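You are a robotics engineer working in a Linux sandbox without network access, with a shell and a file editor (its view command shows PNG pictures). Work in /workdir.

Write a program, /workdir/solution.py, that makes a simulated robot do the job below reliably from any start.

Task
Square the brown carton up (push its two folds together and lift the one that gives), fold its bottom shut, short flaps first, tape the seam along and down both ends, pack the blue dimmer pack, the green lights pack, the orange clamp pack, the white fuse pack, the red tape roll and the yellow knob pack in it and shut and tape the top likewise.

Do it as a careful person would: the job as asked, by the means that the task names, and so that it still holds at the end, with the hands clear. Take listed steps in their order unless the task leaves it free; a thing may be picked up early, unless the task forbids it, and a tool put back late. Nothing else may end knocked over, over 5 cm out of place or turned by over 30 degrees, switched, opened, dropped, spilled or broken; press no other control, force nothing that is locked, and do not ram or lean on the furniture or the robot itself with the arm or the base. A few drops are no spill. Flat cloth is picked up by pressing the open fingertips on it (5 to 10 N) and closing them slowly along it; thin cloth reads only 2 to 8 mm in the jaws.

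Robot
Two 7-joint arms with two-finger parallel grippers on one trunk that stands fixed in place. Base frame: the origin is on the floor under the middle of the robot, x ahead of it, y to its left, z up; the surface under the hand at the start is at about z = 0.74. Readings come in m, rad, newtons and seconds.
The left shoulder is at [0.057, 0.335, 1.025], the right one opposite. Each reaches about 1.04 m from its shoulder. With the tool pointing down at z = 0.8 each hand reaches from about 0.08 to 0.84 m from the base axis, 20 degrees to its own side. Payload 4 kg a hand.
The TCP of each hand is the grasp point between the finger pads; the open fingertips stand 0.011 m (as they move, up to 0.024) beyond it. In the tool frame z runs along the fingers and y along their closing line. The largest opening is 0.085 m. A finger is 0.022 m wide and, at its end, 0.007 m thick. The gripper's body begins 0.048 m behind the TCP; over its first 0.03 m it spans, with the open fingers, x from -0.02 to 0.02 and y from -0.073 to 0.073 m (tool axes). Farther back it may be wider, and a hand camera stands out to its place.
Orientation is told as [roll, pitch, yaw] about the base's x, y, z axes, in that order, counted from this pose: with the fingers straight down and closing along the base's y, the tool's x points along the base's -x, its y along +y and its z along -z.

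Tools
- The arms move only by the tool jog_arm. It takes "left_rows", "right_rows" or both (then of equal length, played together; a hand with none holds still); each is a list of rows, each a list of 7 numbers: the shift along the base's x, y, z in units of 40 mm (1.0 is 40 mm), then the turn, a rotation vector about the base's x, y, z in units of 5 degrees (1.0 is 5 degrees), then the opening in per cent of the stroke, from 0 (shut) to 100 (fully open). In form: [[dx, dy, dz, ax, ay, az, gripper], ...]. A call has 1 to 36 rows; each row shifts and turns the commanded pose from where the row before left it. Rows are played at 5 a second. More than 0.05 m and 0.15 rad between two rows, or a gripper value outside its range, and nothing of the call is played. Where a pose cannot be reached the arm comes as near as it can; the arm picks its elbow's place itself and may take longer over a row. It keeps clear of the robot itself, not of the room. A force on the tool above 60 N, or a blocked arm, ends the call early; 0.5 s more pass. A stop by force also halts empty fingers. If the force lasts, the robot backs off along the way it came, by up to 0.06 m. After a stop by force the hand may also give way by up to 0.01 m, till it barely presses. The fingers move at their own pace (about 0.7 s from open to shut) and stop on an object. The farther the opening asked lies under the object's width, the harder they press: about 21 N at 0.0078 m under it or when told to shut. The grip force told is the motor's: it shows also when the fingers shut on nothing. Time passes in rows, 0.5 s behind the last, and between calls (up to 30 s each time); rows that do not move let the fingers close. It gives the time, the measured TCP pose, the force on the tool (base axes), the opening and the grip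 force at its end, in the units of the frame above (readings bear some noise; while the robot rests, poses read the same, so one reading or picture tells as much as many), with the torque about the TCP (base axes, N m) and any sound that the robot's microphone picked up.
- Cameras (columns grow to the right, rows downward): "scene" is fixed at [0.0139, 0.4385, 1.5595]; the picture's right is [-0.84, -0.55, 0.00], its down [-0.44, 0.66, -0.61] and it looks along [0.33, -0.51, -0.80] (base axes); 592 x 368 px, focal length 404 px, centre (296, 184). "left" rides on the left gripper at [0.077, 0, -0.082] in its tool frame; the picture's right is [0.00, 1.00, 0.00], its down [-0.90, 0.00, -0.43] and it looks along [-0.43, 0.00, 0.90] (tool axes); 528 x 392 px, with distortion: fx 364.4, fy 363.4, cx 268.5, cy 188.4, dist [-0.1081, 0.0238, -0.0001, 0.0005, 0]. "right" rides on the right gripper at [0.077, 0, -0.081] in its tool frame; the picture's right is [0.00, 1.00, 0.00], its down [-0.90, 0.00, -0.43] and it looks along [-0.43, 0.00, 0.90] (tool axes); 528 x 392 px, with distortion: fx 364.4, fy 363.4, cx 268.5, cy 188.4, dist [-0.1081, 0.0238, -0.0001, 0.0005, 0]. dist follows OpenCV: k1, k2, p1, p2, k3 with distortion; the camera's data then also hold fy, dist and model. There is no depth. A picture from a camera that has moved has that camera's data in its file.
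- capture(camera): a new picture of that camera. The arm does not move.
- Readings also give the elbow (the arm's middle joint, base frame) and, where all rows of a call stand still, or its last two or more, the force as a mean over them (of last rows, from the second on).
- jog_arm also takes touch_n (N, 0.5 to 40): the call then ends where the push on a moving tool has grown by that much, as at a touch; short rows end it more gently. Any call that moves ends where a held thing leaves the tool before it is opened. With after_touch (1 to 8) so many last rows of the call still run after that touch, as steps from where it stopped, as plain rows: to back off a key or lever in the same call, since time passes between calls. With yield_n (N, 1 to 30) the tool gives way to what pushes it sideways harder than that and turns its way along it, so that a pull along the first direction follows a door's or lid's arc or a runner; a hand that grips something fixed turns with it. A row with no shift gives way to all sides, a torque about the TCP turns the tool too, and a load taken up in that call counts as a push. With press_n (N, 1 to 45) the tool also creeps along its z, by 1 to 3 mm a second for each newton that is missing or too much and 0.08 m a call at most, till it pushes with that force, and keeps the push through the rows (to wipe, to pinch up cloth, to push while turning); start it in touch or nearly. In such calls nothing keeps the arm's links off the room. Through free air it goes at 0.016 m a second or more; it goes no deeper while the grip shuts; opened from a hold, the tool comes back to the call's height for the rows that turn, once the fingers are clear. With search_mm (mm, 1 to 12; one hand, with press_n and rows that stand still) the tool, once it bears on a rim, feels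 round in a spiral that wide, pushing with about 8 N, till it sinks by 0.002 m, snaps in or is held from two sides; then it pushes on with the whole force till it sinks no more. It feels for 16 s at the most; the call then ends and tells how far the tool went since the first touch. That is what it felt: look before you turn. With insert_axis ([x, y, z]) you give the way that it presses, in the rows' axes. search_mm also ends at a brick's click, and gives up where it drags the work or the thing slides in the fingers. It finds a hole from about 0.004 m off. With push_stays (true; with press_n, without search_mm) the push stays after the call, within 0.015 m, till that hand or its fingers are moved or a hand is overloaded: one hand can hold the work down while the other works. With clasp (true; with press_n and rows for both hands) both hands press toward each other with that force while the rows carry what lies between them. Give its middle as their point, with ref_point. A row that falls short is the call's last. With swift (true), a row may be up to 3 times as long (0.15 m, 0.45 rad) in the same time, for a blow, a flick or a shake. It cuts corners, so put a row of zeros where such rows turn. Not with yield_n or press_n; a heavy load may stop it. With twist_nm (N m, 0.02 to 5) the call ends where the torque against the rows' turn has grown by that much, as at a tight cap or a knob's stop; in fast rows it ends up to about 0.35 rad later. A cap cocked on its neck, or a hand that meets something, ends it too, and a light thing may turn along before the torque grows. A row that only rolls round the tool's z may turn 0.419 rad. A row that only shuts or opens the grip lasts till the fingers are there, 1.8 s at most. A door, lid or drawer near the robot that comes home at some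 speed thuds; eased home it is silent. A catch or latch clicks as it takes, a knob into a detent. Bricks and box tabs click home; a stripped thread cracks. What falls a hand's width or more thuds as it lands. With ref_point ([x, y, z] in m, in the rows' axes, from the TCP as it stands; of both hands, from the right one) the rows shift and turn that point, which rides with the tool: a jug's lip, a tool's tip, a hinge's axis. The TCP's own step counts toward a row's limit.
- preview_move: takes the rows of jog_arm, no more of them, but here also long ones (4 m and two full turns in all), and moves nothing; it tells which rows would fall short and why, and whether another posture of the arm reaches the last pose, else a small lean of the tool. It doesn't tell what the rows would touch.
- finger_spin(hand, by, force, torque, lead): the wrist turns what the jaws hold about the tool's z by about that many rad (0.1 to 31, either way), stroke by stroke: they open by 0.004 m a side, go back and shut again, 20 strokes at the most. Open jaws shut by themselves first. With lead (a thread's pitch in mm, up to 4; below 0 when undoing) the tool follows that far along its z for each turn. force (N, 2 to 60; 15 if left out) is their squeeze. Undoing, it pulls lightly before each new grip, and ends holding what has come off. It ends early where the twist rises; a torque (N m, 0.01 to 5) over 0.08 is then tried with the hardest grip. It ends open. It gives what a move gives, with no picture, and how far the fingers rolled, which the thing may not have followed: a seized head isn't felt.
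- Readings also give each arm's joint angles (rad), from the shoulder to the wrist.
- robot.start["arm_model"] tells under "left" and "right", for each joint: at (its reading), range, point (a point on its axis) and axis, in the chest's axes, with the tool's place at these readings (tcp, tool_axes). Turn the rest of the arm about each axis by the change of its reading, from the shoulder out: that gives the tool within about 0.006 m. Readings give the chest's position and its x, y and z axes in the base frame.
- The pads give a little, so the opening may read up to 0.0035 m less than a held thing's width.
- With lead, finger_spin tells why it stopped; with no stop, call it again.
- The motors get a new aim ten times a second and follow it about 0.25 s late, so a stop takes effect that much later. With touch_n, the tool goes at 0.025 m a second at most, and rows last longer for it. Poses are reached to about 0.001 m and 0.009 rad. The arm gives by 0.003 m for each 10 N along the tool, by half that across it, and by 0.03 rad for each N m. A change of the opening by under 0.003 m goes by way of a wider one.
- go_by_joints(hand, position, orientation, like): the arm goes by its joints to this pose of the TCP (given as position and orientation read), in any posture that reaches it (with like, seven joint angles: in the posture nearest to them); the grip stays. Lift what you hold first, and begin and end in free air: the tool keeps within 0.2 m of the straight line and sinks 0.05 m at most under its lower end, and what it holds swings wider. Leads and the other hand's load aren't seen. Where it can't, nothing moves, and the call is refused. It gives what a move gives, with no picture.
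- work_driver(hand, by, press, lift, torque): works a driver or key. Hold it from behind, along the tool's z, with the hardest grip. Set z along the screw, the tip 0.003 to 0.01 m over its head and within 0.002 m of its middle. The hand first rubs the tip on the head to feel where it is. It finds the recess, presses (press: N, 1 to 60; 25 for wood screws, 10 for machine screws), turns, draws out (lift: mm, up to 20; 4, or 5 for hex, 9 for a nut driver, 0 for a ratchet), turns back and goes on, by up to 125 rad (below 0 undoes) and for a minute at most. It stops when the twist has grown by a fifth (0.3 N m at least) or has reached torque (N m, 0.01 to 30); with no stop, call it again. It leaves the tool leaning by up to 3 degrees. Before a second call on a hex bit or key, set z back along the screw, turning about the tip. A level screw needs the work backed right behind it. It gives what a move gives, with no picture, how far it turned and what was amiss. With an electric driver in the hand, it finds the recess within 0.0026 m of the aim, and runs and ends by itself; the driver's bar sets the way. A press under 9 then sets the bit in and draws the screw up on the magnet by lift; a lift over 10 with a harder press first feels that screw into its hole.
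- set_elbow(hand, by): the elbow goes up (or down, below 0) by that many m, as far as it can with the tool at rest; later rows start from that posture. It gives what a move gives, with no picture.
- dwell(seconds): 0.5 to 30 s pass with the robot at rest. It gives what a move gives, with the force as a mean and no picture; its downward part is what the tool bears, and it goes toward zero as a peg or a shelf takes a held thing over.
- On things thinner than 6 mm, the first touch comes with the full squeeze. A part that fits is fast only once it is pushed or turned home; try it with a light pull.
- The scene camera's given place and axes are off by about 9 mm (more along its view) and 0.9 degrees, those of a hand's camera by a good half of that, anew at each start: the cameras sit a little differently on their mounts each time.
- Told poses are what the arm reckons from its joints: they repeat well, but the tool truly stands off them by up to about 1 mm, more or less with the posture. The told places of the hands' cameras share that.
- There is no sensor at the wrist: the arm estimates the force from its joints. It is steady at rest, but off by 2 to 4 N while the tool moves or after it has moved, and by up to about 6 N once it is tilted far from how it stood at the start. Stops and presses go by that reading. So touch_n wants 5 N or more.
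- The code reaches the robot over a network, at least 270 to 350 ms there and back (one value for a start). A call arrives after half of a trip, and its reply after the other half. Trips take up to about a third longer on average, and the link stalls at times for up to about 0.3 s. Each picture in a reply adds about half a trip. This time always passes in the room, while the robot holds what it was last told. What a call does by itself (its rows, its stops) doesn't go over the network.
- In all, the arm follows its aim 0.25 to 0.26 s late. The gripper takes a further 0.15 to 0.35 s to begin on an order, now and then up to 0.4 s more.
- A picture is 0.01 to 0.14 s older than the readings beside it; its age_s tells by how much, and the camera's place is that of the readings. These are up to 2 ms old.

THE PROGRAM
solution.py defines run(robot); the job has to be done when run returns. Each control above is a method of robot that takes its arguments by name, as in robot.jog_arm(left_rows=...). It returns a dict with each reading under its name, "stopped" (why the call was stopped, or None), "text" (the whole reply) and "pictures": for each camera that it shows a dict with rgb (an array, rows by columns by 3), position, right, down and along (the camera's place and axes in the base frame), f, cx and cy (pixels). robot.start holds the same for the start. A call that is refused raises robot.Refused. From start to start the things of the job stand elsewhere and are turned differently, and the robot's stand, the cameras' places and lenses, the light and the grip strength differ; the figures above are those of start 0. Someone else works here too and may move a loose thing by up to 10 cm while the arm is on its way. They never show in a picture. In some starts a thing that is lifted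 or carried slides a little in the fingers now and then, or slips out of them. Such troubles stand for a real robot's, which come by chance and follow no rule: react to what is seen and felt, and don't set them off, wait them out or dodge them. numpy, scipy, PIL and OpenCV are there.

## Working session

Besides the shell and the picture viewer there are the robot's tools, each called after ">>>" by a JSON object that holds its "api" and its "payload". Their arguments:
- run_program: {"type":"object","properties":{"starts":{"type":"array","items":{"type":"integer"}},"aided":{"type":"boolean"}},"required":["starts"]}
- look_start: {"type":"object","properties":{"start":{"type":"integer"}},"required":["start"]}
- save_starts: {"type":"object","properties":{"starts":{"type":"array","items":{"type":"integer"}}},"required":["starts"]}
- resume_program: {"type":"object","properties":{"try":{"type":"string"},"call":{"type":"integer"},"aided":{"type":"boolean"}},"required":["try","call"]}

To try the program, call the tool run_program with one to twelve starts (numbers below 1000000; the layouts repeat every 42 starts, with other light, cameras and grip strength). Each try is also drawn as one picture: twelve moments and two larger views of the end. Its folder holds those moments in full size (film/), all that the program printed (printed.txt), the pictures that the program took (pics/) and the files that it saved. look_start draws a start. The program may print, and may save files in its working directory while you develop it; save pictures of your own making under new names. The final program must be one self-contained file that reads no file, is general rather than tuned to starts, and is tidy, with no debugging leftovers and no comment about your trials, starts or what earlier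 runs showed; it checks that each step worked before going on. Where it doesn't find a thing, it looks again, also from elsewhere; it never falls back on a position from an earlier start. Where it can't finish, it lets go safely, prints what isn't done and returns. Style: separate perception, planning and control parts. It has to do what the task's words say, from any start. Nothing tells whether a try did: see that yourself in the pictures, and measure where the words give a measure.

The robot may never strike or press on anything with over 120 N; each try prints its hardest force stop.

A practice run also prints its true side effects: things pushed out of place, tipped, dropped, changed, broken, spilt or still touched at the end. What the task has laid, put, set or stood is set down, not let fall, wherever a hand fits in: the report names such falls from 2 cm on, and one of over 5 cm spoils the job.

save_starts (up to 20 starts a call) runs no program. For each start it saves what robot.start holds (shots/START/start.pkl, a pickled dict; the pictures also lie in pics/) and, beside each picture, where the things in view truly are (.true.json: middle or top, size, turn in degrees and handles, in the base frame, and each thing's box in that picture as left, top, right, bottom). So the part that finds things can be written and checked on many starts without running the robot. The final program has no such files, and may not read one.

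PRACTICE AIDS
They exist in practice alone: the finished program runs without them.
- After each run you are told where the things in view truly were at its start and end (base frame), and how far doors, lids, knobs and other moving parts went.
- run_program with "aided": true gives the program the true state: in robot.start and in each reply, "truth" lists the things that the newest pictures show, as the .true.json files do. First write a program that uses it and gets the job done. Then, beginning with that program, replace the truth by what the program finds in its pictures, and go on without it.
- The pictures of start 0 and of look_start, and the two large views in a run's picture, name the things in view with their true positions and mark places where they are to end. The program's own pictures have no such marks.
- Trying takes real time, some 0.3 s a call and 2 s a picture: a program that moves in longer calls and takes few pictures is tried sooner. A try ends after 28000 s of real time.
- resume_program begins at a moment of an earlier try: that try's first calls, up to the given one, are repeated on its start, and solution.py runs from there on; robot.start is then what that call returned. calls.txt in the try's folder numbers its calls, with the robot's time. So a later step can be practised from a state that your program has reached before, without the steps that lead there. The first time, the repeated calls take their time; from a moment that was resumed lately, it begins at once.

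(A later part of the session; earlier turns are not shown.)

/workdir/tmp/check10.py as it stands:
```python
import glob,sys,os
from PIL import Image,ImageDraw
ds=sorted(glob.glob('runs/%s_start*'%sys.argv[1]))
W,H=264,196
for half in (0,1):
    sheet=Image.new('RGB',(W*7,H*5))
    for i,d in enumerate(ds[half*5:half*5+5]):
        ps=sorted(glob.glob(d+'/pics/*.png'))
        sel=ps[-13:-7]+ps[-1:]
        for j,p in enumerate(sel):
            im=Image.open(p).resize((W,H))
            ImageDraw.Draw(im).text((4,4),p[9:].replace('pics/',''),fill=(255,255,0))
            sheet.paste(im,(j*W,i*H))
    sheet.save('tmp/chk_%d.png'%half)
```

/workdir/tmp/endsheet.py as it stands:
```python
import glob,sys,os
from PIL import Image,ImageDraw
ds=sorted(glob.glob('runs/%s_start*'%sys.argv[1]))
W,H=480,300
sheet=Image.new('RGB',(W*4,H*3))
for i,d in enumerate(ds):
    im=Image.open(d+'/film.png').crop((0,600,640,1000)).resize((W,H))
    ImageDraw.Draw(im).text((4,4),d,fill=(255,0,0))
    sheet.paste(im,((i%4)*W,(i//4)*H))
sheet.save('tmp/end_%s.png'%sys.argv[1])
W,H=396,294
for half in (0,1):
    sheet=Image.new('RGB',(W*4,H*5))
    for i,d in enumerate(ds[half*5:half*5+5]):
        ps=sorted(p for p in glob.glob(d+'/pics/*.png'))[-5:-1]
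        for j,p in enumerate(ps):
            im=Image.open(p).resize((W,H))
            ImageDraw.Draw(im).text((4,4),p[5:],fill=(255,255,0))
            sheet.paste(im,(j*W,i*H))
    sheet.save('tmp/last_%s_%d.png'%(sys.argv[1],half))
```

```bash
cd /workdir && cmp solution.py old/final82.py && echo same && (timeout 50 python3 tmp/endsheet.py 082; ls -la tmp/last_082_*.png; tail -n 25 runs/082_start376/printed.txt)
```

```text
same
-rw-r--r-- 1 agent agent 3044932 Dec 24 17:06 tmp/last_082_0.png
-rw-r--r-- 1 agent agent 3158842 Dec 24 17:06 tmp/last_082_1.png
Trying again to tape the bottom: the tape does not lie along the seam.
Trying again to tape the bottom: the arms find no way to do it.
Trying again to tape the bottom: the arms find no way to do it.
Trying again to tape the bottom: the arms find no way to do it.
Could not tape the bottom: the arms find no way to do it. Not done: tape the bottom; put the tape gun aside; turn the carton over; pack the blue dimmer pack; pack the green lights pack; pack the orange clamp pack; pack the white fuse pack; pack the red tape roll; pack the yellow knob pack; fold the short top flaps; fold the long top flaps; tape the top; put the tape gun back; take the hands away.
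```

View /workdir/tmp/last_082_0.png

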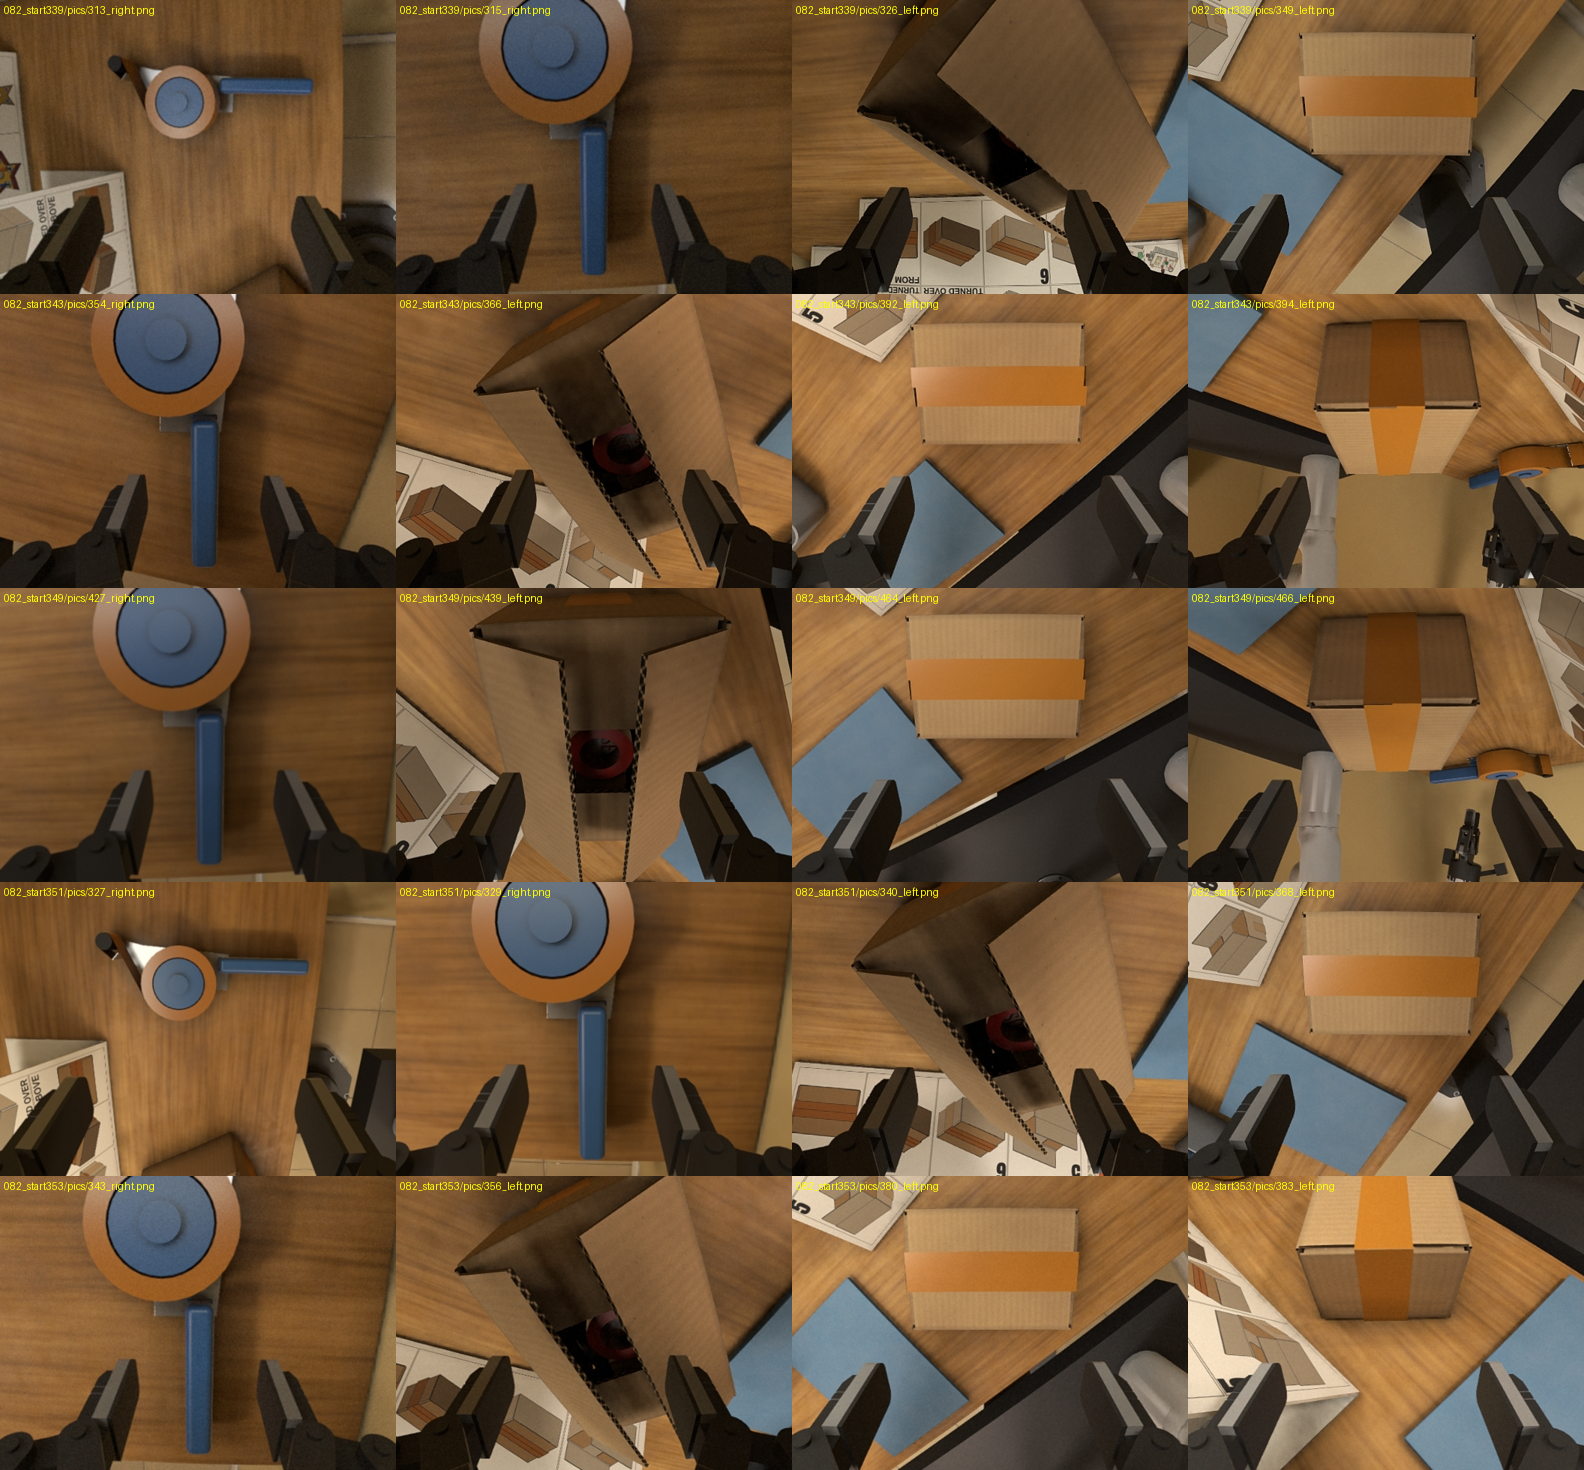

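View /workdir/tmp/last_082_1.png

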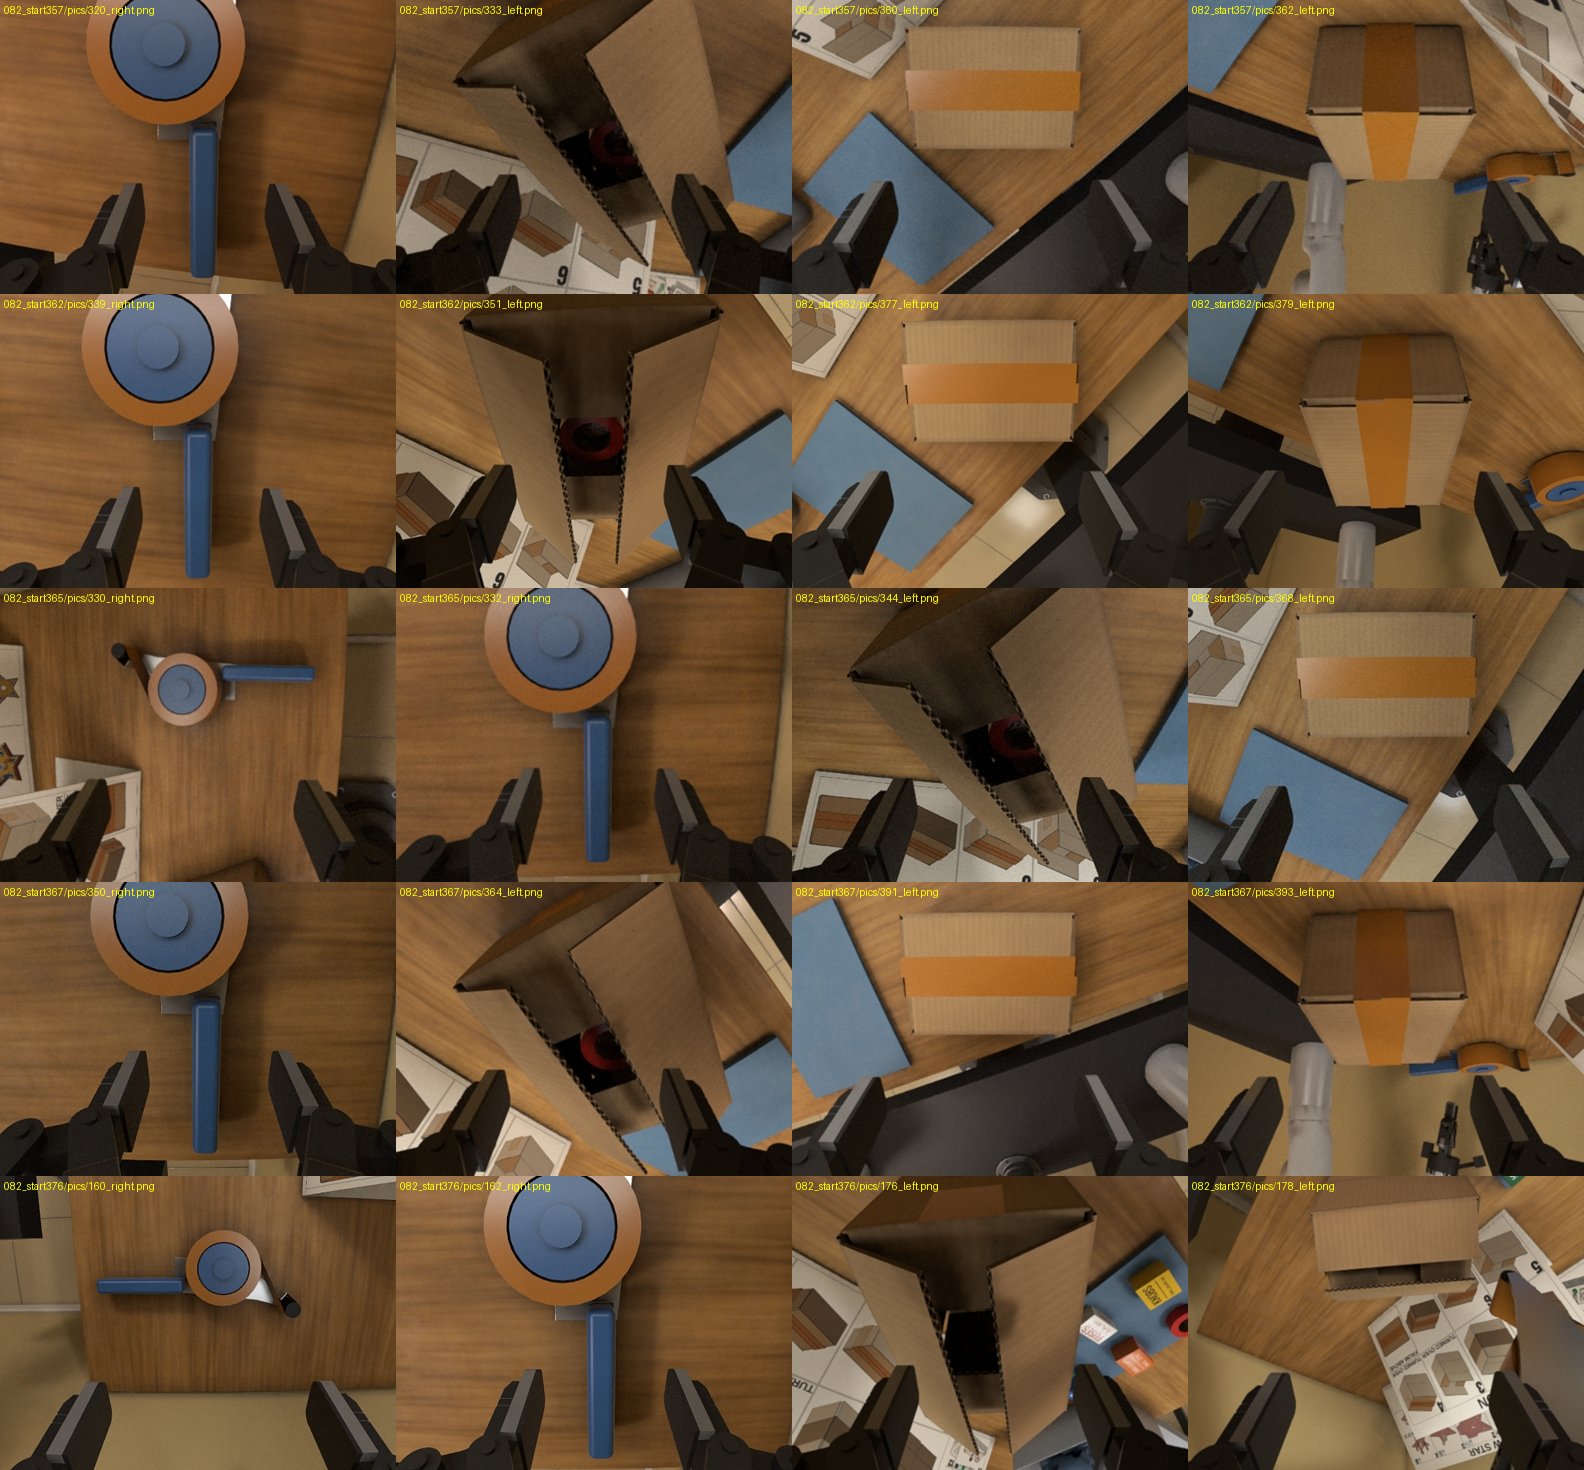

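```bash
cd /workdir && timeout 60 python3 tmp/check10.py 082; ls -la tmp/chk_*.png
```

```text
-rw-r--r-- 1 agent agent 2602755 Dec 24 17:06 tmp/chk_0.png
-rw-r--r-- 1 agent agent 2701186 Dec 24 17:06 tmp/chk_1.png
```

View /workdir/tmp/chk_0.png

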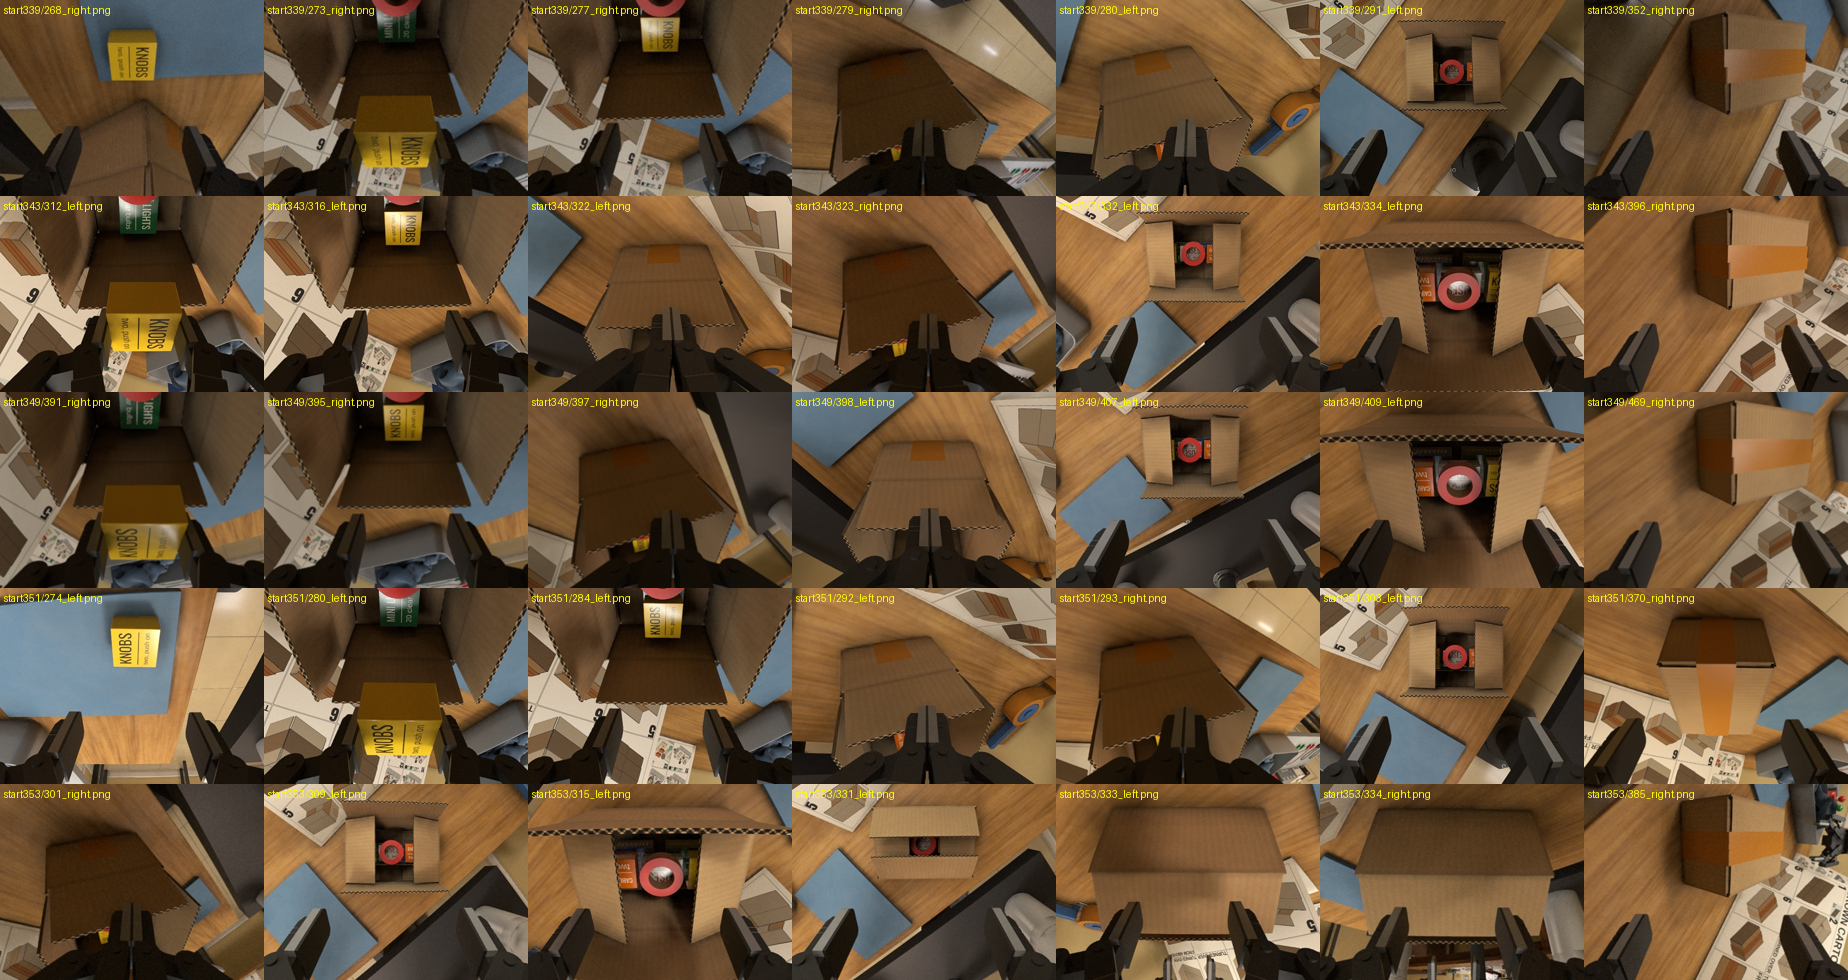

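View /workdir/tmp/chk_1.png

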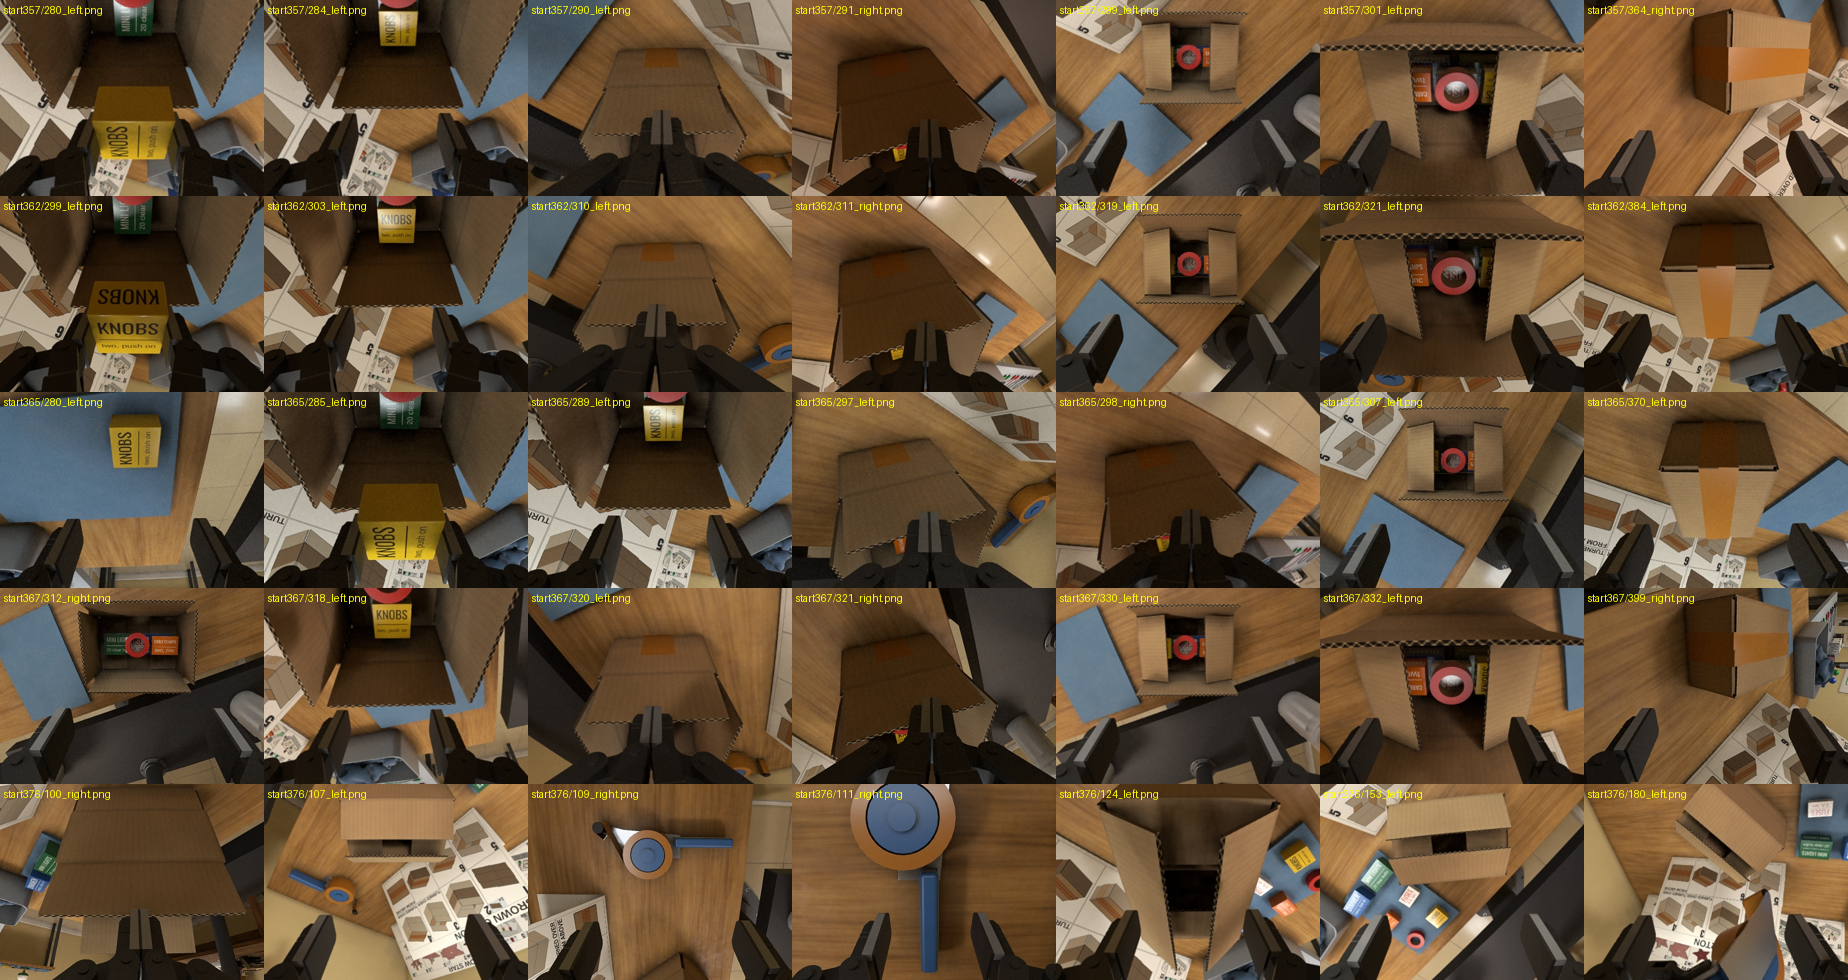

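```bash
cd /workdir && for d in runs/082_start*; do echo "== $d"; cut -c1-170 $d/printed.txt; done
```

```text
== runs/082_start339
The carton is packed, shut and taped.
== runs/082_start343
Trying again to tape the bottom: the right hand has lost its hold.
Trying again to tape the bottom: the arms find no way to do it.
The carton is packed, shut and taped.
== runs/082_start349
Trying again to tape the bottom: the right hand has lost its hold.
Trying again to pack the blue dimmer pack: the fingers meet something on their way down.
Trying again to pack the blue dimmer pack: the fingers meet something on their way down.
Trying again to pack the blue dimmer pack: the blue dimmer pack does not stay in its place.
The carton is packed, shut and taped.
== runs/082_start351
The carton is packed, shut and taped.
== runs/082_start353
Trying again to tape the bottom: the right hand has lost its hold.
The carton is packed, shut and taped.
== runs/082_start357
The carton is packed, shut and taped.
== runs/082_start362
Trying again to pack the green lights pack: the left hand has lost its hold.
The carton is packed, shut and taped.
== runs/082_start365
Trying again to pack the white fuse pack: the left hand has lost its hold.
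The carton is packed, shut and taped.
== runs/082_start367
The carton is packed, shut and taped.
== runs/082_start376
Trying again to tape the bottom: the tape does not lie along the seam.
Trying again to tape the bottom: the arms find no way to do it.
Trying again to tape the bottom: the arms find no way to do it.
Trying again to tape the bottom: the arms find no way to do it.
Could not tape the bottom: the arms find no way to do it. Not done: tape the bottom; put the tape gun aside; turn the carton over; pack the blue dimmer pack; pack the gre
```

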